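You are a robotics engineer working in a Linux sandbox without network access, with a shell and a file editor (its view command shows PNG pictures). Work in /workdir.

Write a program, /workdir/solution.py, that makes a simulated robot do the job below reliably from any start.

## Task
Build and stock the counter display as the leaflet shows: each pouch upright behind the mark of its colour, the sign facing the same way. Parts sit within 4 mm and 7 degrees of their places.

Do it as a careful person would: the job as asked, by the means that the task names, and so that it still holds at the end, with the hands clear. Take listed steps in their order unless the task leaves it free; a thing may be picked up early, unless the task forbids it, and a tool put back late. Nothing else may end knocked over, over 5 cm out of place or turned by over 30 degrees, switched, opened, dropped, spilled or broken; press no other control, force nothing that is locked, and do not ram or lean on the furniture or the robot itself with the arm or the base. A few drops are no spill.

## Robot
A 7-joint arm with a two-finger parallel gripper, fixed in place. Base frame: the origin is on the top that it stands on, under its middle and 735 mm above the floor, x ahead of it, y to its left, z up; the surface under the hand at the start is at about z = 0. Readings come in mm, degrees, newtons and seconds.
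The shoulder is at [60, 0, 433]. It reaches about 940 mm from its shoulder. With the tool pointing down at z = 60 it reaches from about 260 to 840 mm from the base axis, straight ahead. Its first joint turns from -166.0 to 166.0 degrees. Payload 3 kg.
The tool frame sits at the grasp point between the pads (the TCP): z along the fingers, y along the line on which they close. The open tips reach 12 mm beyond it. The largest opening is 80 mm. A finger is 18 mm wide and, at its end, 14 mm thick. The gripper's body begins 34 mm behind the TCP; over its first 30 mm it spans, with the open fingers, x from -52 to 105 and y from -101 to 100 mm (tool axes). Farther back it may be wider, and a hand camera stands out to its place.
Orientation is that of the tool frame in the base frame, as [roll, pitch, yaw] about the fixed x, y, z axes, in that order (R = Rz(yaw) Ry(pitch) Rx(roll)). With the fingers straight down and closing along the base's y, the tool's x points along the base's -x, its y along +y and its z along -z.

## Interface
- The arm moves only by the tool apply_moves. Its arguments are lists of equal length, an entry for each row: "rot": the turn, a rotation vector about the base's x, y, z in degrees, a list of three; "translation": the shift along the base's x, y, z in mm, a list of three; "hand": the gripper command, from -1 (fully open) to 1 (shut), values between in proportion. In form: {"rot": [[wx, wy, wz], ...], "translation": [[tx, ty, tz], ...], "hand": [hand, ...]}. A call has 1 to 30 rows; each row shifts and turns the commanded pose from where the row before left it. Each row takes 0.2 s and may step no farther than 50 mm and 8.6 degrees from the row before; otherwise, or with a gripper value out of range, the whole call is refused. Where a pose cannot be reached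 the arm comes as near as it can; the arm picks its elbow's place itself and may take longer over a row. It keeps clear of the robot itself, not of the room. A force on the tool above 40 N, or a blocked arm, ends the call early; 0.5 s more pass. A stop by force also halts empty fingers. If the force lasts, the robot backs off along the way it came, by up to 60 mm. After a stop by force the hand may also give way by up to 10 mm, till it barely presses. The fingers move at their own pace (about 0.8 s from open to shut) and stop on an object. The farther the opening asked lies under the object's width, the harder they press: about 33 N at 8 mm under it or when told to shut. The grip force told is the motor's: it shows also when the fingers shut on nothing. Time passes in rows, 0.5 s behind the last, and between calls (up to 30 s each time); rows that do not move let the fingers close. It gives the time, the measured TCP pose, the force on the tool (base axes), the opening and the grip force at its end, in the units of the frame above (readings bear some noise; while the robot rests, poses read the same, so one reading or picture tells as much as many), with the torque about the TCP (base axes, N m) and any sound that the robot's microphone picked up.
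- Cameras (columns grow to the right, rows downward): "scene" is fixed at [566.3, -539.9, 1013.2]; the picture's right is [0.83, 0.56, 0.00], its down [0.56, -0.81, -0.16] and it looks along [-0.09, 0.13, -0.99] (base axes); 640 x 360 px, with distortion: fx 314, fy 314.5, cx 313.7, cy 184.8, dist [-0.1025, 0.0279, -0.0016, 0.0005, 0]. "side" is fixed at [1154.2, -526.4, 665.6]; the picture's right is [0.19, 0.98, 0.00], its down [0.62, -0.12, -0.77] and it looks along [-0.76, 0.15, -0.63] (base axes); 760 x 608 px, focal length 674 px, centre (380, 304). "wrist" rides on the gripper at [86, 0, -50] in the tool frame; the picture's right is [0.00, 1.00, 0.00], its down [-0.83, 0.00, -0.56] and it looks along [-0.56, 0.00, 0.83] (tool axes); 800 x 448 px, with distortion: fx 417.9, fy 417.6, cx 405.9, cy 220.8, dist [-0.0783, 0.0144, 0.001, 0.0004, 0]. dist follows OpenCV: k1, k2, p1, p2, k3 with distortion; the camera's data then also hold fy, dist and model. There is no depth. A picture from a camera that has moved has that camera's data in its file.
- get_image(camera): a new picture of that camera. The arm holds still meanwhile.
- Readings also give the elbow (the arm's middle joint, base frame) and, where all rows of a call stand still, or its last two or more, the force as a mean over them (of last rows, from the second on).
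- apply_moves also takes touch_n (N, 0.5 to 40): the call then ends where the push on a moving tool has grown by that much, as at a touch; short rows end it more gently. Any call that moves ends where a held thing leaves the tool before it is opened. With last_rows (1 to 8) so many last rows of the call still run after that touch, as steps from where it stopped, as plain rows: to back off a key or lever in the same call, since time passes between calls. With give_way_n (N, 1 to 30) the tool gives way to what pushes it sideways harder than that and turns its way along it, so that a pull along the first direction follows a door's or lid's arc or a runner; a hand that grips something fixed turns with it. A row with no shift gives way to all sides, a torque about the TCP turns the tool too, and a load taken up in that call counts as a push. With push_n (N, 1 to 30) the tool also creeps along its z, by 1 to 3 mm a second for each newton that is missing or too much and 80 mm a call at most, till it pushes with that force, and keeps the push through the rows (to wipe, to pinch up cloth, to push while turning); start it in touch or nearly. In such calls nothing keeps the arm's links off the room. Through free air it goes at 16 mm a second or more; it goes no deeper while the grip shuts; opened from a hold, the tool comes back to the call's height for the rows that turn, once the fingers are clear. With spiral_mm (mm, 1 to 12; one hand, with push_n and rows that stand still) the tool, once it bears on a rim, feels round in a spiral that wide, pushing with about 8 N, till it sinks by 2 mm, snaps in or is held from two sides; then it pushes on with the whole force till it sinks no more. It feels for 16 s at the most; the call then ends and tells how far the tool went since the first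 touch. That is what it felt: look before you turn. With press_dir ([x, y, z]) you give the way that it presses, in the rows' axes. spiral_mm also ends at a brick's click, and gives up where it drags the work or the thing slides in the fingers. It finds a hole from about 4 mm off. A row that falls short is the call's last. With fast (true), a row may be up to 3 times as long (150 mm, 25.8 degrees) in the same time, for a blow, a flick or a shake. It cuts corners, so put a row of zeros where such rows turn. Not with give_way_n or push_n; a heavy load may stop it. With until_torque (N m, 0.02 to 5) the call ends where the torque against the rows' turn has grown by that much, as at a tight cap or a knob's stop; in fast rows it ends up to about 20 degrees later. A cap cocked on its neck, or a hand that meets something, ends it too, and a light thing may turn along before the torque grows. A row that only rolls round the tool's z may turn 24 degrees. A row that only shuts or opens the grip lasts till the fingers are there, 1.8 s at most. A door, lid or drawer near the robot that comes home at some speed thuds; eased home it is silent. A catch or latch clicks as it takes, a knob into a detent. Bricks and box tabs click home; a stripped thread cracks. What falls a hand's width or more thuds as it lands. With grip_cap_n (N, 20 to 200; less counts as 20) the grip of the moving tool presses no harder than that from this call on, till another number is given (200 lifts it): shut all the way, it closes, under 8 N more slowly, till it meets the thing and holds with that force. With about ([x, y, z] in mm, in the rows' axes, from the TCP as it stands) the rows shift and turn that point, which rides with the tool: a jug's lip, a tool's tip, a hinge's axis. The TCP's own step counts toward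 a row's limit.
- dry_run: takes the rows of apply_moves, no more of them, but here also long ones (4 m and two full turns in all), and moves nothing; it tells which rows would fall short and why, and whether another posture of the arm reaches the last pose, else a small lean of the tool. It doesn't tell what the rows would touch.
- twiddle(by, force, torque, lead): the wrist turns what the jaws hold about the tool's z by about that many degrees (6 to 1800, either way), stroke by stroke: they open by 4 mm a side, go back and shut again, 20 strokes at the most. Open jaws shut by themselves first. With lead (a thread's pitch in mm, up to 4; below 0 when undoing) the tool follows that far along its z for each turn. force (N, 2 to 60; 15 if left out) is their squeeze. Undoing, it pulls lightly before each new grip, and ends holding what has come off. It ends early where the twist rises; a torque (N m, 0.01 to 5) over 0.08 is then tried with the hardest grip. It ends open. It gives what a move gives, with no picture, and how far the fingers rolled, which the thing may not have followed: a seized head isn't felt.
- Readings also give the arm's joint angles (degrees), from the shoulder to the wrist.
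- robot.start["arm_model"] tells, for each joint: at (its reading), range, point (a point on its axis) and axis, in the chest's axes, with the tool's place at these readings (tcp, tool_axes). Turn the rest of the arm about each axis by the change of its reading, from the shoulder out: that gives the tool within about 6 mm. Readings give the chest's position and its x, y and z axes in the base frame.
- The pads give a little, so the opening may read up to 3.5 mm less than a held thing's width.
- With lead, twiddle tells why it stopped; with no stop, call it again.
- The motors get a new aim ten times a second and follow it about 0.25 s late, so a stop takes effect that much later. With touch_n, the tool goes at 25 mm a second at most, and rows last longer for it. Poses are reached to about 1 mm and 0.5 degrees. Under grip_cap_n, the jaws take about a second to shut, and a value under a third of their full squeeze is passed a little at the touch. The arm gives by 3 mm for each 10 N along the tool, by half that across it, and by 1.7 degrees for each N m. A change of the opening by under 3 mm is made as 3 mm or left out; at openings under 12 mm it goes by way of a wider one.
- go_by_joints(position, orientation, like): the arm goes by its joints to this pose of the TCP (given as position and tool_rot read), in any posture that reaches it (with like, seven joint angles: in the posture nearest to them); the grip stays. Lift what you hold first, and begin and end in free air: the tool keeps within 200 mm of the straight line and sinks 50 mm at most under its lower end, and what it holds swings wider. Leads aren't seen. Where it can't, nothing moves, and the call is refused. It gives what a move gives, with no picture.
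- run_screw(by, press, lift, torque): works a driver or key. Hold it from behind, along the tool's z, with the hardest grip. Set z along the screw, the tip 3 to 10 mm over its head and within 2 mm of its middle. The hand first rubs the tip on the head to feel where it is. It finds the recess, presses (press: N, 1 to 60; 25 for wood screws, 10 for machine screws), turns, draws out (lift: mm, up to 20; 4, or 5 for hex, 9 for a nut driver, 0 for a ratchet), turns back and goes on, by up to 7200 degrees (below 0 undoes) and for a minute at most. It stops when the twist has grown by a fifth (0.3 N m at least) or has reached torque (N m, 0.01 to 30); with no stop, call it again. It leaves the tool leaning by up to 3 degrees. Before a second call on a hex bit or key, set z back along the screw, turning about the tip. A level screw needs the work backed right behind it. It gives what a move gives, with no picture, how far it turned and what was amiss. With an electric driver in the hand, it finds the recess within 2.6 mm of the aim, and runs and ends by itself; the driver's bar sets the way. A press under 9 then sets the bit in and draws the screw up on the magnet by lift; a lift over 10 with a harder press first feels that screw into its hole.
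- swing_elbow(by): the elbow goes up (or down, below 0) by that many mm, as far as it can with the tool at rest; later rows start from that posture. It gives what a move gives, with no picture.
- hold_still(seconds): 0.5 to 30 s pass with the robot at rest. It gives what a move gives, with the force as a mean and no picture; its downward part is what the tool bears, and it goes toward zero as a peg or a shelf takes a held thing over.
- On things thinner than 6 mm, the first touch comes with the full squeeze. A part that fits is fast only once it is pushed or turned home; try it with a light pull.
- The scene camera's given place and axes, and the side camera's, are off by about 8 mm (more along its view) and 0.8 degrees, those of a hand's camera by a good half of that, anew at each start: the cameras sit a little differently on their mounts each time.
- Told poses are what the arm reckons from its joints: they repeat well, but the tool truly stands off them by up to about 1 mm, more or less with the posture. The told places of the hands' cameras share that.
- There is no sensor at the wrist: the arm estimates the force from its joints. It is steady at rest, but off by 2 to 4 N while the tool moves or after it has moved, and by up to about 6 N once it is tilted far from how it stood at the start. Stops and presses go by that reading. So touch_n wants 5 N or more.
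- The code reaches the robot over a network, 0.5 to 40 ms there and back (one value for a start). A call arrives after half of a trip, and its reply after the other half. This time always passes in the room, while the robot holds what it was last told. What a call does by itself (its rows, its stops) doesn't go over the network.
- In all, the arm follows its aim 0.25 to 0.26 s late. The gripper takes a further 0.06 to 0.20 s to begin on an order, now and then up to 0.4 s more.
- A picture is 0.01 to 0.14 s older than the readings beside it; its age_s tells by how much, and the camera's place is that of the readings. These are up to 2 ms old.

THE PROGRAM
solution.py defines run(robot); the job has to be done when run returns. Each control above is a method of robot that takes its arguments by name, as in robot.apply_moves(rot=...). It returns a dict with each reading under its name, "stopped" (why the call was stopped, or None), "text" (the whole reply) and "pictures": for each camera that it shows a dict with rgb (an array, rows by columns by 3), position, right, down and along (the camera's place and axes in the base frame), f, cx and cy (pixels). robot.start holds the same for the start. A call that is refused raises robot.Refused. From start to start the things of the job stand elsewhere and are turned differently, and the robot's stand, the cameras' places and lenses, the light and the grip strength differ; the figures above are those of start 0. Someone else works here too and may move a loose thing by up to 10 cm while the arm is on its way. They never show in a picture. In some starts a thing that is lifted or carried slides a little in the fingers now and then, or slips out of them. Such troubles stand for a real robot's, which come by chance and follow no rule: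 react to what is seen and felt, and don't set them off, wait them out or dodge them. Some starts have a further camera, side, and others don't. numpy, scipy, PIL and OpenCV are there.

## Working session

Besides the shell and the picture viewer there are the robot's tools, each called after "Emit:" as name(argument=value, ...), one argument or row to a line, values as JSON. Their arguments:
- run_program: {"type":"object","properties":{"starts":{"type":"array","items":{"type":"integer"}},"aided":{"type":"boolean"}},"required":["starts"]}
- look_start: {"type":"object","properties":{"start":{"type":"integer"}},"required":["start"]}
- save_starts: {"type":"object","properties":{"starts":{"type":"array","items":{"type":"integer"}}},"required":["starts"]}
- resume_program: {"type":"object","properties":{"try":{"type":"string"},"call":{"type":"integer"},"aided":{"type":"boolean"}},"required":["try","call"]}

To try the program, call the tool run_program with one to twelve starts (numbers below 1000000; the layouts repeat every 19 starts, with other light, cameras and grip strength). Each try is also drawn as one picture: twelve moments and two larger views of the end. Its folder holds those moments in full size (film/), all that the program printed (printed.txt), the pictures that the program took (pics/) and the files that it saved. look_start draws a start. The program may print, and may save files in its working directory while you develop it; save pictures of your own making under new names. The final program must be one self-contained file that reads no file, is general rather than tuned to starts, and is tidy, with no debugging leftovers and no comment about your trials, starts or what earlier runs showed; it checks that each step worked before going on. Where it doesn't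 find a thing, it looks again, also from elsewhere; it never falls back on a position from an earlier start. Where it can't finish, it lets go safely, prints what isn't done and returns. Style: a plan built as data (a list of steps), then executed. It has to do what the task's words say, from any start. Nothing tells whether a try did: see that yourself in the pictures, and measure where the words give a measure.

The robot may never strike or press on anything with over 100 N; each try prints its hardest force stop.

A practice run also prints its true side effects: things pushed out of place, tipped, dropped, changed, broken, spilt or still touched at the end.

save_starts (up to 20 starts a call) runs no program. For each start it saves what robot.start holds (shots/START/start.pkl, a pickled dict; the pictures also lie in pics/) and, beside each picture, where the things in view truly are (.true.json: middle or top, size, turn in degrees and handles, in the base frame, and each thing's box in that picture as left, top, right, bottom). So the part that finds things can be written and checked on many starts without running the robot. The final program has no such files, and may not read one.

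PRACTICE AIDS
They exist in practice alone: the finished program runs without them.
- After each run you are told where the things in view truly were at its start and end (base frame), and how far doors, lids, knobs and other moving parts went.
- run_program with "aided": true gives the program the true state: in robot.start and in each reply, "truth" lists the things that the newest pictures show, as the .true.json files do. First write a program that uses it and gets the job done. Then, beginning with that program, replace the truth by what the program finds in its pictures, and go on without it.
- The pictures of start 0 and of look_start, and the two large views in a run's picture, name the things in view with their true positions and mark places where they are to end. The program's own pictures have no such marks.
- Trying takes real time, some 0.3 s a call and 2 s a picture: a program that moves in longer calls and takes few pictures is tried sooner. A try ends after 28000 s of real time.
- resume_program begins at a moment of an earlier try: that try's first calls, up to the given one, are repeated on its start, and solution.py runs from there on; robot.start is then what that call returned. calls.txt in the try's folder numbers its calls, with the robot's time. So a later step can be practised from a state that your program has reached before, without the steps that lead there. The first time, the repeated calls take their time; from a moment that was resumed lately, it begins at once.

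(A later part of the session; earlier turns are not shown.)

View /workdir/runs/002_start1/pics/000_side.png

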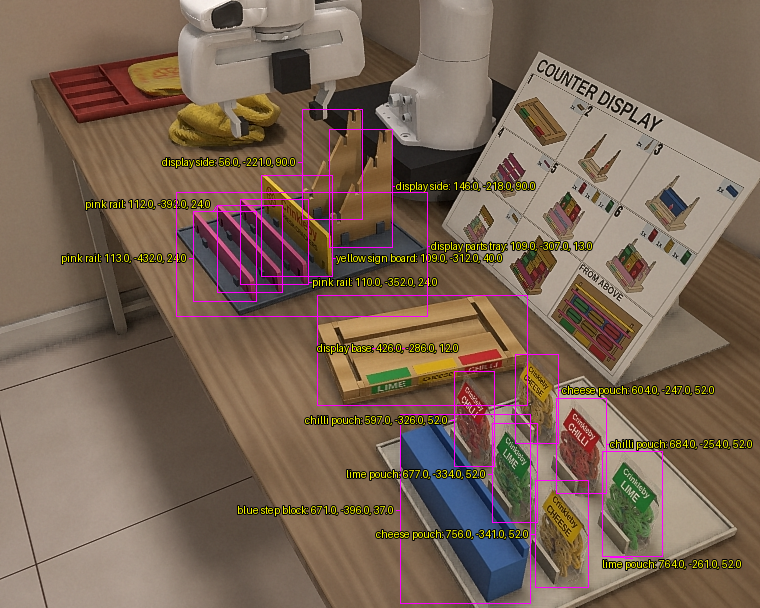

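View /workdir/shots/0/pics/000_side.png

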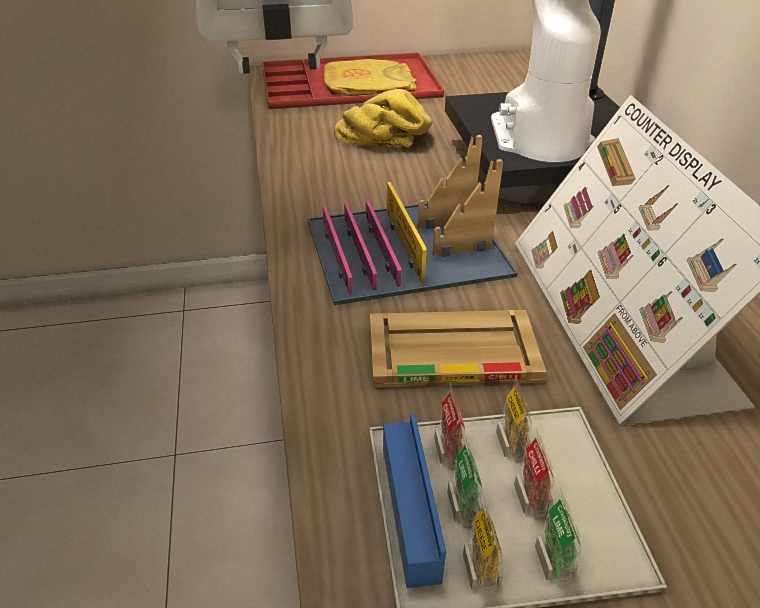

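```bash
cd /workdir; cat > tab.py <<'E'
import json,pickle,numpy as np,cv2,os
for s in range(19):
    st=pickle.load(open(f'shots/{s}/start.pkl','rb'))
    T={}
    for c in st['pictures']:
        for t in json.load(open(f'shots/{s}/pics/000_{c}.true.json'))['things']:
            T[(t['name'],tuple(t['centre']))]=t
    print('==',s,st['position'],st['tool_rot'],st['joint angles'],st['chest position'],{c:(np.round(p['position']).tolist(),p['rgb'].shape[:2],p['f']) for c,p in st['pictures'].items()})
    for k,t in sorted(T.items()): print('   ',t['name'],t['centre'],t['size'],t['yaw'])
for cam in ['scene','side','wrist']:
    ims=[]
    for s in range(19):
        im=cv2.imread(f'shots/{s}/pics/000_{cam}.png')
        im=cv2.resize(im,(480,int(480*im.shape[0]/im.shape[1])))
        cv2.putText(im,str(s),(5,25),0,0.9,(0,255,255),2)
        ims.append(im)
    ims.append(ims[0]*0)
    h=min(i.shape[0] for i in ims)
    cv2.imwrite(f'/tmp/m_{cam}.png',np.vstack([np.hstack([i[:h] for i in ims[r*4:r*4+4]]) for r in range(5)]))
E
python3 tab.py
```

```text
== 0 [237.8, -495.1, 349.7] [-180.0, 0.0, 180.0] [-69.4, 2.1, -0.9, 128.9, 0.0, 49.1, -70.3] [-0.1, -0.2, 433.0] {'scene': ([566.0, -540.0, 1013.0], (360, 640), 314.0), 'wrist': ([152.0, -494.0, 400.0], (448, 800), 417.9), 'side': ([1154.0, -526.0, 666.0], (608, 760), 674.2)}
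    blue step block [730.0, -412.0, 37.0] [181.0, 38.0, 62.0] -3.0
    cheese pouch [657.0, -265.0, 52.0] [55.0, 21.0, 92.0] -3.0
    cheese pouch [813.0, -353.0, 52.0] [55.0, 21.0, 92.0] -3.0
    chilli pouch [653.0, -344.0, 52.0] [55.0, 21.0, 92.0] -3.0
    chilli pouch [737.0, -269.0, 52.0] [55.0, 21.0, 92.0] -3.0
    display base [481.0, -293.0, 12.0] [236.0, 132.0, 24.0] 82.0
    display parts tray [208.0, -301.0, 13.0] [250.0, 310.0, 26.0] 4.0
    display side [153.0, -216.0, 90.0] [6.0, 106.0, 168.0] 4.0
    display side [242.0, -211.0, 90.0] [6.0, 106.0, 168.0] 4.0
    lime pouch [733.0, -349.0, 52.0] [55.0, 21.0, 92.0] -3.0
    lime pouch [817.0, -273.0, 52.0] [55.0, 21.0, 92.0] -3.0
    pink rail [211.0, -346.0, 24.0] [220.0, 6.0, 36.0] 4.0
    pink rail [214.0, -386.0, 24.0] [220.0, 6.0, 36.0] 4.0
    pink rail [216.0, -426.0, 24.0] [220.0, 6.0, 36.0] 4.0
    yellow sign board [209.0, -306.0, 40.0] [220.0, 6.0, 68.0] 4.0
== 1 [299.1, -401.6, 298.4] [180.0, 0.0, 180.0] [-59.2, -1.7, 0.0, 142.6, 0.0, 39.1, -59.2] [0.1, -0.2, 433.0] {'scene': ([514.0, -796.0, 1319.0], (360, 640), 449.5), 'wrist': ([214.0, -402.0, 349.0], (448, 800), 417.9), 'side': ([1054.0, -709.0, 634.0], (608, 760), 768.3)}
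    blue step block [671.0, -396.0, 37.0] [181.0, 38.0, 62.0] -5.0
    cheese pouch [604.0, -247.0, 52.0] [55.0, 21.0, 92.0] -5.0
    cheese pouch [756.0, -341.0, 52.0] [55.0, 21.0, 92.0] -5.0
    chilli pouch [597.0, -326.0, 52.0] [55.0, 21.0, 92.0] -5.0
    chilli pouch [684.0, -254.0, 52.0] [55.0, 21.0, 92.0] -5.0
    display base [426.0, -286.0, 12.0] [236.0, 132.0, 24.0] 78.0
    display parts tray [109.0, -307.0, 13.0] [250.0, 310.0, 26.0] 2.0
    display side [56.0, -221.0, 90.0] [6.0, 106.0, 168.0] 2.0
    display side [146.0, -218.0, 90.0] [6.0, 106.0, 168.0] 2.0
    lime pouch [677.0, -334.0, 52.0] [55.0, 21.0, 92.0] -5.0
    lime pouch [764.0, -261.0, 52.0] [55.0, 21.0, 92.0] -5.0
    pink rail [110.0, -352.0, 24.0] [220.0, 6.0, 36.0] 2.0
    pink rail [112.0, -392.0, 24.0] [220.0, 6.0, 36.0] 2.0
    pink rail [113.0, -432.0, 24.0] [220.0, 6.0, 36.0] 2.0
    yellow sign board [109.0, -312.0, 40.0] [220.0, 6.0, 68.0] 2.0
== 2 [482.4, 50.0, 321.2] [-180.0, -0.1, -180.0] [4.5, -11.2, 2.4, 149.3, 0.6, 42.0, 6.3] [0.2, 0.0, 433.0] {'scene': ([394.0, -511.0, 1050.0], (360, 640), 388.7), 'wrist': ([396.0, 49.0, 372.0], (448, 800), 417.9), 'side': ([-304.0, -499.0, 688.0], (608, 760), 613.0)}
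    blue step block [675.0, -425.0, 37.0] [181.0, 38.0, 62.0] -6.0
    cheese pouch [611.0, -275.0, 52.0] [55.0, 21.0, 92.0] -6.0
    cheese pouch [761.0, -371.0, 52.0] [55.0, 21.0, 92.0] -6.0
    chilli pouch [602.0, -354.0, 52.0] [55.0, 21.0, 92.0] -6.0
    chilli pouch [690.0, -283.0, 52.0] [55.0, 21.0, 92.0] -6.0
    counter display leaflet [445.0, 7.0, 133.0] [420.0, 193.0, 265.0] -6.0
    display base [418.0, -267.0, 12.0] [236.0, 132.0, 24.0] 77.0
    display side [63.0, -213.0, 90.0] [6.0, 106.0, 168.0] 1.0
    display side [153.0, -212.0, 90.0] [6.0, 106.0, 168.0] 1.0
    lime pouch [682.0, -363.0, 52.0] [55.0, 21.0, 92.0] -6.0
    lime pouch [770.0, -292.0, 52.0] [55.0, 21.0, 92.0] -6.0
    pink rail [115.0, -426.0, 24.0] [220.0, 6.0, 36.0] 1.0
    pink rail [115.0, -386.0, 24.0] [220.0, 6.0, 36.0] 1.0
    pink rail [115.0, -346.0, 24.0] [220.0, 6.0, 36.0] 1.0
    yellow sign board [114.0, -306.0, 40.0] [220.0, 6.0, 68.0] 1.0
== 3 [327.4, 453.3, 299.1] [179.9, 0.1, 179.9] [58.9, 7.0, 0.6, 131.1, -0.1, 41.8, 59.6] [0.1, 0.0, 433.2] {'scene': ([556.0, 348.0, 1034.0], (360, 640), 322.7), 'wrist': ([241.0, 453.0, 350.0], (448, 800), 417.9), 'side': ([1190.0, -322.0, 1169.0], (608, 760), 770.1)}
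    blue step block [374.0, 303.0, 37.0] [181.0, 38.0, 62.0] 135.0
    cheese pouch [273.0, 315.0, 52.0] [55.0, 21.0, 92.0] 135.0
    cheese pouch [329.0, 146.0, 52.0] [55.0, 21.0, 92.0] 135.0
    chilli pouch [272.0, 202.0, 52.0] [55.0, 21.0, 92.0] 135.0
    chilli pouch [386.0, 202.0, 52.0] [55.0, 21.0, 92.0] 135.0
    display base [540.0, 50.0, 12.0] [236.0, 132.0, 24.0] -150.0
    display side [606.0, -243.0, 90.0] [6.0, 106.0, 168.0] 135.0
    display side [670.0, -306.0, 90.0] [6.0, 106.0, 168.0] 135.0
    lime pouch [216.0, 259.0, 52.0] [55.0, 21.0, 92.0] 135.0
    lime pouch [329.0, 259.0, 52.0] [55.0, 21.0, 92.0] 135.0
    pink rail [728.0, -177.0, 24.0] [220.0, 6.0, 36.0] 135.0
    pink rail [757.0, -148.0, 24.0] [220.0, 6.0, 36.0] 135.0
    pink rail [785.0, -120.0, 24.0] [220.0, 6.0, 36.0] 135.0
    pouch tray [297.0, 227.0, 13.0] [250.0, 280.0, 26.0] 135.0
    yellow sign board [700.0, -205.0, 40.0] [220.0, 6.0, 68.0] 135.0
== 4 [150.4, 521.7, 315.7] [-179.9, 0.0, 179.9] [79.8, 5.8, 0.3, 129.8, 0.0, 44.5, 80.3] [-0.1, -0.1, 433.0] {'scene': ([521.0, 557.0, 1036.0], (360, 640), 331.8), 'wrist': ([63.0, 523.0, 366.0], (448, 800), 417.9), 'side': ([1210.0, 806.0, 988.0], (608, 760), 835.2)}
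    blue step block [66.0, 490.0, 37.0] [181.0, 38.0, 62.0] -178.0
    cheese pouch [-11.0, 424.0, 52.0] [55.0, 21.0, 92.0] -178.0
    cheese pouch [152.0, 350.0, 52.0] [55.0, 21.0, 92.0] -178.0
    chilli pouch [72.0, 347.0, 52.0] [55.0, 21.0, 92.0] -178.0
    chilli pouch [149.0, 430.0, 52.0] [55.0, 21.0, 92.0] -178.0
    display base [401.0, 373.0, 12.0] [236.0, 132.0, 24.0] 98.0
    display side [617.0, 257.0, 90.0] [6.0, 106.0, 168.0] 180.0
    display side [707.0, 257.0, 90.0] [6.0, 106.0, 168.0] 180.0
    lime pouch [-8.0, 344.0, 52.0] [55.0, 21.0, 92.0] -178.0
    lime pouch [69.0, 427.0, 52.0] [55.0, 21.0, 92.0] -178.0
    pink rail [658.0, 390.0, 24.0] [220.0, 6.0, 36.0] 180.0
    pink rail [658.0, 430.0, 24.0] [220.0, 6.0, 36.0] 180.0
    pink rail [658.0, 470.0, 24.0] [220.0, 6.0, 36.0] 180.0
    pouch tray [70.0, 382.0, 13.0] [250.0, 280.0, 26.0] -178.0
    yellow sign board [658.0, 350.0, 40.0] [220.0, 6.0, 68.0] 180.0
== 5 [237.9, 353.1, 310.2] [180.0, 0.0, 180.0] [61.8, -14.9, 1.5, 155.2, 0.6, 39.7, 62.8] [0.1, -0.1, 433.2] {'scene': ([902.0, 56.0, 1019.0], (360, 640), 307.9), 'wrist': ([153.0, 353.0, 360.0], (448, 800), 417.9), 'side': ([468.0, 592.0, 906.0], (608, 760), 631.4)}
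    blue step block [358.0, 319.0, 37.0] [181.0, 38.0, 62.0] -27.0
    cheese pouch [276.0, 311.0, 52.0] [55.0, 21.0, 92.0] 151.0
    cheese pouch [378.0, 164.0, 52.0] [55.0, 21.0, 92.0] 151.0
    chilli pouch [308.0, 202.0, 52.0] [55.0, 21.0, 92.0] 151.0
    chilli pouch [417.0, 234.0, 52.0] [55.0, 21.0, 92.0] 151.0
    display base [542.0, 20.0, 12.0] [236.0, 132.0, 24.0] -46.0
    display side [627.0, -247.0, 90.0] [6.0, 106.0, 168.0] 129.0
    display side [685.0, -317.0, 90.0] [6.0, 106.0, 168.0] 129.0
    lime pouch [238.0, 241.0, 52.0] [55.0, 21.0, 92.0] 151.0
    lime pouch [347.0, 273.0, 52.0] [55.0, 21.0, 92.0] 151.0
    pink rail [755.0, -193.0, 24.0] [220.0, 6.0, 36.0] 129.0
    pink rail [786.0, -168.0, 24.0] [220.0, 6.0, 36.0] 129.0
    pink rail [817.0, -143.0, 24.0] [220.0, 6.0, 36.0] 129.0
    pouch tray [325.0, 233.0, 13.0] [250.0, 280.0, 26.0] 151.0
    yellow sign board [725.0, -219.0, 40.0] [220.0, 6.0, 68.0] 129.0
== 6 [430.2, -224.0, 350.1] [-180.0, -0.1, -179.9] [14.8, -18.7, -46.0, 145.8, -17.9, 48.9, -17.7] [-0.0, 0.1, 432.9] {'scene': ([273.0, -628.0, 1014.0], (360, 640), 370.2), 'wrist': ([345.0, -225.0, 401.0], (448, 800), 417.9), 'side': ([980.0, -1004.0, 1021.0], (608, 760), 835.2)}
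    blue step block [597.0, -469.0, 37.0] [181.0, 38.0, 62.0] -10.0
    cheese pouch [542.0, -314.0, 52.0] [55.0, 21.0, 92.0] -10.0
    cheese pouch [686.0, -420.0, 52.0] [55.0, 21.0, 92.0] -10.0
    chilli pouch [529.0, -393.0, 52.0] [55.0, 21.0, 92.0] -10.0
    chilli pouch [621.0, -328.0, 52.0] [55.0, 21.0, 92.0] -10.0
    counter display leaflet [456.0, -42.0, 133.0] [420.0, 193.0, 265.0] -7.0
    display base [349.0, -387.0, 12.0] [236.0, 132.0, 24.0] 74.0
    display side [-16.0, -275.0, 90.0] [6.0, 106.0, 168.0] 11.0
    display side [73.0, -259.0, 90.0] [6.0, 106.0, 168.0] 11.0
    lime pouch [608.0, -407.0, 52.0] [55.0, 21.0, 92.0] -10.0
    lime pouch [700.0, -341.0, 52.0] [55.0, 21.0, 92.0] -10.0
    pink rail [58.0, -397.0, 24.0] [220.0, 6.0, 36.0] 11.0
    pink rail [65.0, -436.0, 24.0] [220.0, 6.0, 36.0] 11.0
    pink rail [73.0, -475.0, 24.0] [220.0, 6.0, 36.0] 11.0
    pouch tray [615.0, -362.0, 13.0] [250.0, 280.0, 26.0] -10.0
    yellow sign board [51.0, -357.0, 40.0] [220.0, 6.0, 68.0] 11.0
== 7 [544.6, -130.9, 264.6] [-179.9, 0.0, 179.9] [-39.3, 8.2, 23.8, 136.8, -5.7, 35.8, -10.9] [-0.1, -0.1, 433.0] {'scene': ([432.0, -687.0, 1028.0], (360, 640), 389.2), 'wrist': ([457.0, -131.0, 315.0], (448, 800), 417.9), 'side': ([1146.0, -704.0, 604.0], (608, 760), 729.4)}
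    blue step block [716.0, -491.0, 37.0] [181.0, 38.0, 62.0] 1.0
    cheese pouch [633.0, -350.0, 52.0] [55.0, 21.0, 92.0] 1.0
    cheese pouch [795.0, -427.0, 52.0] [55.0, 21.0, 92.0] 1.0
    chilli pouch [635.0, -430.0, 52.0] [55.0, 21.0, 92.0] 1.0
    chilli pouch [713.0, -348.0, 52.0] [55.0, 21.0, 92.0] 1.0
    counter display leaflet [444.0, -53.0, 133.0] [420.0, 193.0, 265.0] 2.0
    display base [432.0, -337.0, 12.0] [236.0, 132.0, 24.0] -110.0
    display side [69.0, -267.0, 90.0] [6.0, 106.0, 168.0] 7.0
    display side [158.0, -255.0, 90.0] [6.0, 106.0, 168.0] 7.0
    lime pouch [715.0, -428.0, 52.0] [55.0, 21.0, 92.0] 1.0
    lime pouch [793.0, -347.0, 52.0] [55.0, 21.0, 92.0] 1.0
    pink rail [136.0, -393.0, 24.0] [220.0, 6.0, 36.0] 7.0
    pink rail [141.0, -432.0, 24.0] [220.0, 6.0, 36.0] 7.0
    pink rail [146.0, -472.0, 24.0] [220.0, 6.0, 36.0] 7.0
    pouch tray [714.0, -383.0, 13.0] [250.0, 280.0, 26.0] 1.0
    yellow sign board [131.0, -353.0, 40.0] [220.0, 6.0, 68.0] 7.0
== 8 [440.1, -203.6, 269.2] [-180.0, 0.0, -180.0] [-28.1, -3.2, 0.0, 150.2, 0.1, 33.1, -28.3] [-0.0, -0.2, 432.9] {'scene': ([314.0, -598.0, 1025.0], (360, 640), 352.8), 'wrist': ([354.0, -205.0, 320.0], (448, 800), 417.9), 'side': ([1082.0, -608.0, 732.0], (608, 760), 727.0)}
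    blue step block [703.0, -400.0, 37.0] [181.0, 38.0, 62.0] -2.0
    cheese pouch [628.0, -254.0, 52.0] [55.0, 21.0, 92.0] -2.0
    cheese pouch [785.0, -339.0, 52.0] [55.0, 21.0, 92.0] -2.0
    chilli pouch [625.0, -334.0, 52.0] [55.0, 21.0, 92.0] -2.0
    chilli pouch [708.0, -257.0, 52.0] [55.0, 21.0, 92.0] -2.0
    counter display leaflet [454.0, 12.0, 133.0] [420.0, 193.0, 265.0] 13.0
    display base [435.0, -295.0, 12.0] [236.0, 132.0, 24.0] 0.0
    display side [111.0, -221.0, 90.0] [6.0, 106.0, 168.0] -1.0
    display side [201.0, -222.0, 90.0] [6.0, 106.0, 168.0] -1.0
    lime pouch [705.0, -337.0, 52.0] [55.0, 21.0, 92.0] -2.0
    lime pouch [800.0, -259.0, 52.0] [55.0, 21.0, 92.0] -1.0
    pink rail [158.0, -434.0, 24.0] [220.0, 6.0, 36.0] -1.0
    pink rail [158.0, -394.0, 24.0] [220.0, 6.0, 36.0] -1.0
    pink rail [159.0, -354.0, 24.0] [220.0, 6.0, 36.0] -1.0
    pouch tray [706.0, -292.0, 13.0] [250.0, 280.0, 26.0] -2.0
    yellow sign board [159.0, -314.0, 40.0] [220.0, 6.0, 68.0] -1.0
== 9 [467.9, -128.3, 336.8] [-180.0, 0.0, 180.0] [10.9, -14.3, -28.8, 147.9, -9.7, 45.1, -10.2] [0.1, 0.0, 433.1] {'scene': ([308.0, -658.0, 1004.0], (360, 640), 350.8), 'wrist': ([382.0, -129.0, 387.0], (448, 800), 417.9), 'side': ([936.0, -740.0, 817.0], (608, 760), 711.6)}
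    blue step block [733.0, -431.0, 37.0] [181.0, 38.0, 62.0] -1.0
    cheese pouch [655.0, -287.0, 52.0] [55.0, 21.0, 92.0] -1.0
    cheese pouch [814.0, -369.0, 52.0] [55.0, 21.0, 92.0] -1.0
    chilli pouch [654.0, -367.0, 52.0] [55.0, 21.0, 92.0] -1.0
    chilli pouch [735.0, -288.0, 52.0] [55.0, 21.0, 92.0] -1.0
    counter display leaflet [473.0, -36.0, 133.0] [420.0, 193.0, 265.0] -8.0
    display base [444.0, -316.0, 12.0] [236.0, 132.0, 24.0] 19.0
    display side [108.0, -255.0, 90.0] [6.0, 106.0, 168.0] 1.0
    display side [198.0, -254.0, 90.0] [6.0, 106.0, 168.0] 1.0
    lime pouch [734.0, -368.0, 52.0] [55.0, 21.0, 92.0] -1.0
    lime pouch [815.0, -289.0, 52.0] [55.0, 21.0, 92.0] -1.0
    pink rail [159.0, -428.0, 24.0] [220.0, 6.0, 36.0] 1.0
    pink rail [159.0, -388.0, 24.0] [220.0, 6.0, 36.0] 1.0
    pink rail [160.0, -468.0, 24.0] [220.0, 6.0, 36.0] 1.0
    yellow sign board [159.0, -348.0, 40.0] [220.0, 6.0, 68.0] 1.0
== 10 [437.4, -131.4, 338.8] [180.0, 0.0, 180.0] [-0.2, -18.8, -19.5, 152.7, -8.7, 45.5, -12.7] [0.0, 0.0, 433.1] {'scene': ([376.0, -584.0, 1053.0], (360, 640), 338.4), 'wrist': ([352.0, -130.0, 389.0], (448, 800), 417.9), 'side': ([-264.0, -759.0, 625.0], (608, 760), 682.7)}
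    blue step block [696.0, -484.0, 37.0] [181.0, 38.0, 62.0] -3.0
    cheese pouch [624.0, -337.0, 52.0] [55.0, 21.0, 92.0] -3.0
    cheese pouch [780.0, -426.0, 52.0] [55.0, 21.0, 92.0] -3.0
    chilli pouch [620.0, -417.0, 52.0] [55.0, 21.0, 92.0] -3.0
    chilli pouch [704.0, -342.0, 52.0] [55.0, 21.0, 92.0] -3.0
    counter display leaflet [491.0, -44.0, 133.0] [420.0, 193.0, 265.0] 9.0
    display base [411.0, -418.0, 12.0] [236.0, 132.0, 24.0] 76.0
    display side [110.0, -260.0, 90.0] [6.0, 106.0, 168.0] -4.0
    display side [200.0, -265.0, 90.0] [6.0, 106.0, 168.0] -4.0
    lime pouch [700.0, -422.0, 52.0] [55.0, 21.0, 92.0] -3.0
    lime pouch [784.0, -346.0, 52.0] [55.0, 21.0, 92.0] -3.0
    pink rail [147.0, -475.0, 24.0] [220.0, 6.0, 36.0] -4.0
    pink rail [149.0, -435.0, 24.0] [220.0, 6.0, 36.0] -4.0
    pink rail [152.0, -396.0, 24.0] [220.0, 6.0, 36.0] -4.0
    yellow sign board [154.0, -356.0, 40.0] [220.0, 6.0, 68.0] -4.0
== 11 [478.5, -81.8, 303.6] [-180.0, 0.0, -180.0] [14.9, -9.8, -26.6, 149.9, -7.0, 39.1, -6.0] [-0.1, 0.0, 433.2] {'scene': ([362.0, -383.0, 1068.0], (360, 640), 324.4), 'wrist': ([393.0, -81.0, 354.0], (448, 800), 417.9), 'side': ([682.0, -1251.0, 903.0], (608, 760), 835.2)}
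    blue step block [400.0, 9.0, 37.0] [181.0, 38.0, 62.0] 91.0
    cheese pouch [259.0, -73.0, 52.0] [55.0, 21.0, 92.0] 91.0
    cheese pouch [336.0, 88.0, 52.0] [55.0, 21.0, 92.0] 91.0
    chilli pouch [257.0, 7.0, 52.0] [55.0, 21.0, 92.0] 91.0
    chilli pouch [339.0, -72.0, 52.0] [55.0, 21.0, 92.0] 91.0
    display base [325.0, -247.0, 12.0] [236.0, 132.0, 24.0] -168.0
    display side [205.0, -642.0, 90.0] [6.0, 106.0, 168.0] 87.0
    display side [209.0, -552.0, 90.0] [6.0, 106.0, 168.0] 87.0
    lime pouch [256.0, 87.0, 52.0] [55.0, 21.0, 92.0] 91.0
    lime pouch [337.0, 8.0, 52.0] [55.0, 21.0, 92.0] 91.0
    pink rail [340.0, -598.0, 24.0] [220.0, 6.0, 36.0] 87.0
    pink rail [380.0, -600.0, 24.0] [220.0, 6.0, 36.0] 87.0
    pink rail [420.0, -602.0, 24.0] [220.0, 6.0, 36.0] 87.0
    pouch tray [292.0, 8.0, 13.0] [250.0, 280.0, 26.0] 91.0
    yellow sign board [300.0, -596.0, 40.0] [220.0, 6.0, 68.0] 87.0
== 12 [237.9, -502.8, 304.4] [-180.0, 0.0, -180.0] [-69.1, 7.5, -1.4, 129.5, 0.3, 43.1, -70.7] [0.1, 0.0, 432.9] {'scene': ([650.0, -580.0, 1008.0], (360, 640), 337.7), 'wrist': ([153.0, -502.0, 355.0], (448, 800), 417.9), 'side': ([1323.0, -932.0, 813.0], (608, 760), 835.2)}
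    blue step block [709.0, -436.0, 37.0] [181.0, 38.0, 62.0] 6.0
    cheese pouch [615.0, -302.0, 52.0] [55.0, 21.0, 92.0] 6.0
    cheese pouch [782.0, -366.0, 52.0] [55.0, 21.0, 92.0] 6.0
    chilli pouch [623.0, -381.0, 52.0] [55.0, 21.0, 92.0] 6.0
    chilli pouch [694.0, -294.0, 52.0] [55.0, 21.0, 92.0] 6.0
    display base [454.0, -369.0, 12.0] [236.0, 132.0, 24.0] 78.0
    display parts tray [119.0, -342.0, 13.0] [250.0, 310.0, 26.0] -1.0
    display side [70.0, -253.0, 90.0] [6.0, 106.0, 168.0] -1.0
    display side [160.0, -254.0, 90.0] [6.0, 106.0, 168.0] -1.0
    lime pouch [702.0, -373.0, 52.0] [55.0, 21.0, 92.0] 6.0
    lime pouch [774.0, -286.0, 52.0] [55.0, 21.0, 92.0] 6.0
    pink rail [118.0, -467.0, 24.0] [220.0, 6.0, 36.0] -1.0
    pink rail [119.0, -427.0, 24.0] [220.0, 6.0, 36.0] -1.0
    pink rail [119.0, -387.0, 24.0] [220.0, 6.0, 36.0] -1.0
    yellow sign board [119.0, -347.0, 40.0] [220.0, 6.0, 68.0] -1.0
== 13 [425.2, 70.7, 349.6] [180.0, 0.0, -179.9] [9.5, -24.3, 1.5, 156.7, 0.8, 47.6, 10.3] [0.1, 0.1, 433.1] {'scene': ([524.0, -613.0, 1061.0], (360, 640), 336.9), 'wrist': ([340.0, 72.0, 400.0], (448, 800), 417.9), 'side': ([976.0, -1144.0, 998.0], (608, 760), 835.2)}
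    blue step block [744.0, -456.0, 37.0] [181.0, 38.0, 62.0] -2.0
    cheese pouch [669.0, -310.0, 52.0] [55.0, 21.0, 92.0] -2.0
    cheese pouch [826.0, -395.0, 52.0] [55.0, 21.0, 92.0] -2.0
    chilli pouch [666.0, -390.0, 52.0] [55.0, 21.0, 92.0] -2.0
    chilli pouch [749.0, -313.0, 52.0] [55.0, 21.0, 92.0] -2.0
    counter display leaflet [540.0, -34.0, 133.0] [420.0, 193.0, 265.0] -10.0
    display base [440.0, -364.0, 12.0] [236.0, 132.0, 24.0] -28.0
    display side [90.0, -272.0, 90.0] [6.0, 106.0, 168.0] 2.0
    display side [180.0, -269.0, 90.0] [6.0, 106.0, 168.0] 2.0
    lime pouch [746.0, -393.0, 52.0] [55.0, 21.0, 92.0] -2.0
    lime pouch [829.0, -315.0, 52.0] [55.0, 21.0, 92.0] -2.0
    pink rail [144.0, -403.0, 24.0] [220.0, 6.0, 36.0] 2.0
    pink rail [145.0, -443.0, 24.0] [220.0, 6.0, 36.0] 2.0
    pink rail [146.0, -483.0, 24.0] [220.0, 6.0, 36.0] 2.0
    yellow sign board [143.0, -363.0, 40.0] [220.0, 6.0, 68.0] 2.0
== 14 [100.3, -474.5, 295.5] [180.0, 0.0, -179.9] [-84.2, 0.0, -0.9, 141.0, 0.0, 39.1, -85.2] [-0.1, -0.2, 432.9] {'scene': ([498.0, -583.0, 1016.0], (360, 640), 327.5), 'wrist': ([14.0, -473.0, 346.0], (448, 800), 417.9), 'side': ([1114.0, -826.0, 1100.0], (608, 760), 835.2)}
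    blue step block [734.0, -444.0, 37.0] [181.0, 38.0, 62.0] 2.0
    cheese pouch [649.0, -304.0, 52.0] [55.0, 21.0, 92.0] 2.0
    cheese pouch [812.0, -379.0, 52.0] [55.0, 21.0, 92.0] 2.0
    chilli pouch [652.0, -384.0, 52.0] [55.0, 21.0, 92.0] 2.0
    chilli pouch [729.0, -301.0, 52.0] [55.0, 21.0, 92.0] 2.0
    display base [494.0, -321.0, 12.0] [236.0, 132.0, 24.0] 98.0
    display parts tray [197.0, -341.0, 13.0] [250.0, 310.0, 26.0] 0.0
    display side [146.0, -253.0, 90.0] [6.0, 106.0, 168.0] 0.0
    display side [236.0, -252.0, 90.0] [6.0, 106.0, 168.0] 0.0
    lime pouch [732.0, -381.0, 52.0] [55.0, 21.0, 92.0] 2.0
    lime pouch [809.0, -299.0, 52.0] [55.0, 21.0, 92.0] 2.0
    pink rail [197.0, -466.0, 24.0] [220.0, 6.0, 36.0] 0.0
    pink rail [197.0, -426.0, 24.0] [220.0, 6.0, 36.0] 0.0
    pink rail [197.0, -386.0, 24.0] [220.0, 6.0, 36.0] 0.0
    yellow sign board [197.0, -346.0, 40.0] [220.0, 6.0, 68.0] 0.0
== 15 [448.5, -184.1, 326.6] [-180.0, -0.2, -179.8] [20.0, -15.6, -46.2, 147.6, -16.1, 44.6, -13.6] [-0.0, -0.0, 433.0] {'scene': ([581.0, 115.0, 1066.0], (360, 640), 343.8), 'wrist': ([364.0, -186.0, 377.0], (448, 800), 417.9), 'side': ([1558.0, -205.0, 870.0], (608, 760), 835.2)}
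    blue step block [370.0, 259.0, 37.0] [181.0, 38.0, 62.0] 132.0
    cheese pouch [270.0, 277.0, 52.0] [55.0, 21.0, 92.0] 132.0
    cheese pouch [317.0, 104.0, 52.0] [55.0, 21.0, 92.0] 132.0
    chilli pouch [264.0, 164.0, 52.0] [55.0, 21.0, 92.0] 132.0
    chilli pouch [377.0, 158.0, 52.0] [55.0, 21.0, 92.0] 132.0
    counter display leaflet [292.0, -238.0, 133.0] [420.0, 193.0, 265.0] 139.0
    display base [541.0, -2.0, 12.0] [236.0, 132.0, 24.0] -103.0
    display parts tray [719.0, -233.0, 13.0] [250.0, 310.0, 26.0] 132.0
    display side [627.0, -262.0, 90.0] [6.0, 106.0, 168.0] 132.0
    display side [687.0, -329.0, 90.0] [6.0, 106.0, 168.0] 132.0
    lime pouch [210.0, 223.0, 52.0] [55.0, 21.0, 92.0] 132.0
    lime pouch [323.0, 217.0, 52.0] [55.0, 21.0, 92.0] 132.0
    pink rail [752.0, -203.0, 24.0] [220.0, 6.0, 36.0] 132.0
    pink rail [782.0, -176.0, 24.0] [220.0, 6.0, 36.0] 132.0
    pink rail [812.0, -150.0, 24.0] [220.0, 6.0, 36.0] 132.0
    yellow sign board [723.0, -230.0, 40.0] [220.0, 6.0, 68.0] 132.0
== 16 [327.6, -307.2, 323.6] [-180.0, 0.0, 180.0] [-48.0, -14.6, -1.0, 152.4, -0.4, 42.2, -48.7] [0.0, 0.1, 433.0] {'scene': ([195.0, -701.0, 1045.0], (360, 640), 332.5), 'wrist': ([241.0, -308.0, 374.0], (448, 800), 417.9), 'side': ([975.0, -885.0, 653.0], (608, 760), 731.3)}
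    blue step block [682.0, -472.0, 37.0] [181.0, 38.0, 62.0] 18.0
    cheese pouch [562.0, -360.0, 52.0] [55.0, 21.0, 92.0] 18.0
    cheese pouch [739.0, -388.0, 52.0] [55.0, 21.0, 92.0] 18.0
    chilli pouch [587.0, -437.0, 52.0] [55.0, 21.0, 92.0] 18.0
    chilli pouch [639.0, -336.0, 52.0] [55.0, 21.0, 92.0] 18.0
    counter display leaflet [441.0, -35.0, 133.0] [420.0, 193.0, 265.0] 4.0
    display base [294.0, -331.0, 12.0] [236.0, 132.0, 24.0] 117.0
    display parts tray [16.0, -359.0, 13.0] [250.0, 310.0, 26.0] 3.0
    display side [-39.0, -274.0, 90.0] [6.0, 106.0, 168.0] 3.0
    display side [51.0, -269.0, 90.0] [6.0, 106.0, 168.0] 3.0
    lime pouch [663.0, -412.0, 52.0] [55.0, 21.0, 92.0] 18.0
    lime pouch [715.0, -311.0, 52.0] [55.0, 21.0, 92.0] 18.0
    pink rail [18.0, -404.0, 24.0] [220.0, 6.0, 36.0] 3.0
    pink rail [20.0, -444.0, 24.0] [220.0, 6.0, 36.0] 3.0
    pink rail [22.0, -484.0, 24.0] [220.0, 6.0, 36.0] 3.0
    yellow sign board [16.0, -364.0, 40.0] [220.0, 6.0, 68.0] 3.0
== 17 [483.3, 41.1, 259.3] [-180.0, 0.0, -180.0] [2.6, -2.6, 2.9, 151.4, 0.3, 31.2, 5.4] [-0.1, -0.1, 433.0] {'scene': ([591.0, -269.0, 1055.0], (360, 640), 320.3), 'wrist': ([396.0, 41.0, 310.0], (448, 800), 417.9), 'side': ([907.0, -1214.0, 1497.0], (608, 760), 835.2)}
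    blue step block [450.0, -80.0, 37.0] [181.0, 38.0, 62.0] 73.0
    cheese pouch [290.0, -115.0, 52.0] [55.0, 21.0, 92.0] 73.0
    cheese pouch [413.0, 14.0, 52.0] [55.0, 21.0, 92.0] 73.0
    chilli pouch [313.0, -39.0, 52.0] [55.0, 21.0, 92.0] 73.0
    chilli pouch [367.0, -139.0, 52.0] [55.0, 21.0, 92.0] 73.0
    display base [362.0, -393.0, 12.0] [236.0, 132.0, 24.0] 95.0
    display side [257.0, -633.0, 90.0] [6.0, 106.0, 168.0] 92.0
    display side [259.0, -723.0, 90.0] [6.0, 106.0, 168.0] 92.0
    lime pouch [337.0, 38.0, 52.0] [55.0, 21.0, 92.0] 73.0
    lime pouch [390.0, -62.0, 52.0] [55.0, 21.0, 92.0] 73.0
    pink rail [391.0, -669.0, 24.0] [220.0, 6.0, 36.0] 92.0
    pink rail [431.0, -668.0, 24.0] [220.0, 6.0, 36.0] 92.0
    pink rail [471.0, -667.0, 24.0] [220.0, 6.0, 36.0] 92.0
    pouch tray [347.0, -49.0, 13.0] [250.0, 280.0, 26.0] 73.0
    yellow sign board [351.0, -670.0, 40.0] [220.0, 6.0, 68.0] 92.0
== 18 [397.6, -278.3, 303.8] [180.0, 0.0, 179.9] [-37.4, -7.0, -2.1, 147.9, -0.4, 39.2, -39.2] [-0.1, 0.1, 433.0] {'scene': ([358.0, -710.0, 1023.0], (360, 640), 396.2), 'wrist': ([312.0, -278.0, 354.0], (448, 800), 417.9), 'side': ([-254.0, -680.0, 717.0], (608, 760), 613.6)}
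    blue step block [717.0, -494.0, 37.0] [181.0, 38.0, 62.0] 6.0
    cheese pouch [623.0, -359.0, 52.0] [55.0, 21.0, 92.0] 6.0
    cheese pouch [790.0, -423.0, 52.0] [55.0, 21.0, 92.0] 6.0
    chilli pouch [631.0, -439.0, 52.0] [55.0, 21.0, 92.0] 6.0
    chilli pouch [703.0, -351.0, 52.0] [55.0, 21.0, 92.0] 6.0
    counter display leaflet [510.0, -56.0, 133.0] [420.0, 193.0, 265.0] -4.0
    display base [379.0, -338.0, 12.0] [236.0, 132.0, 24.0] 74.0
    display parts tray [101.0, -348.0, 13.0] [250.0, 310.0, 26.0] 4.0
    display side [45.0, -264.0, 90.0] [6.0, 106.0, 168.0] 4.0
    display side [134.0, -258.0, 90.0] [6.0, 106.0, 168.0] 4.0
    lime pouch [711.0, -431.0, 52.0] [55.0, 21.0, 92.0] 6.0
    lime pouch [783.0, -344.0, 52.0] [55.0, 21.0, 92.0] 6.0
    pink rail [104.0, -393.0, 24.0] [220.0, 6.0, 36.0] 4.0
    pink rail [107.0, -433.0, 24.0] [220.0, 6.0, 36.0] 4.0
    pink rail [110.0, -473.0, 24.0] [220.0, 6.0, 36.0] 4.0
    yellow sign board [101.0, -353.0, 40.0] [220.0, 6.0, 68.0] 4.0
```

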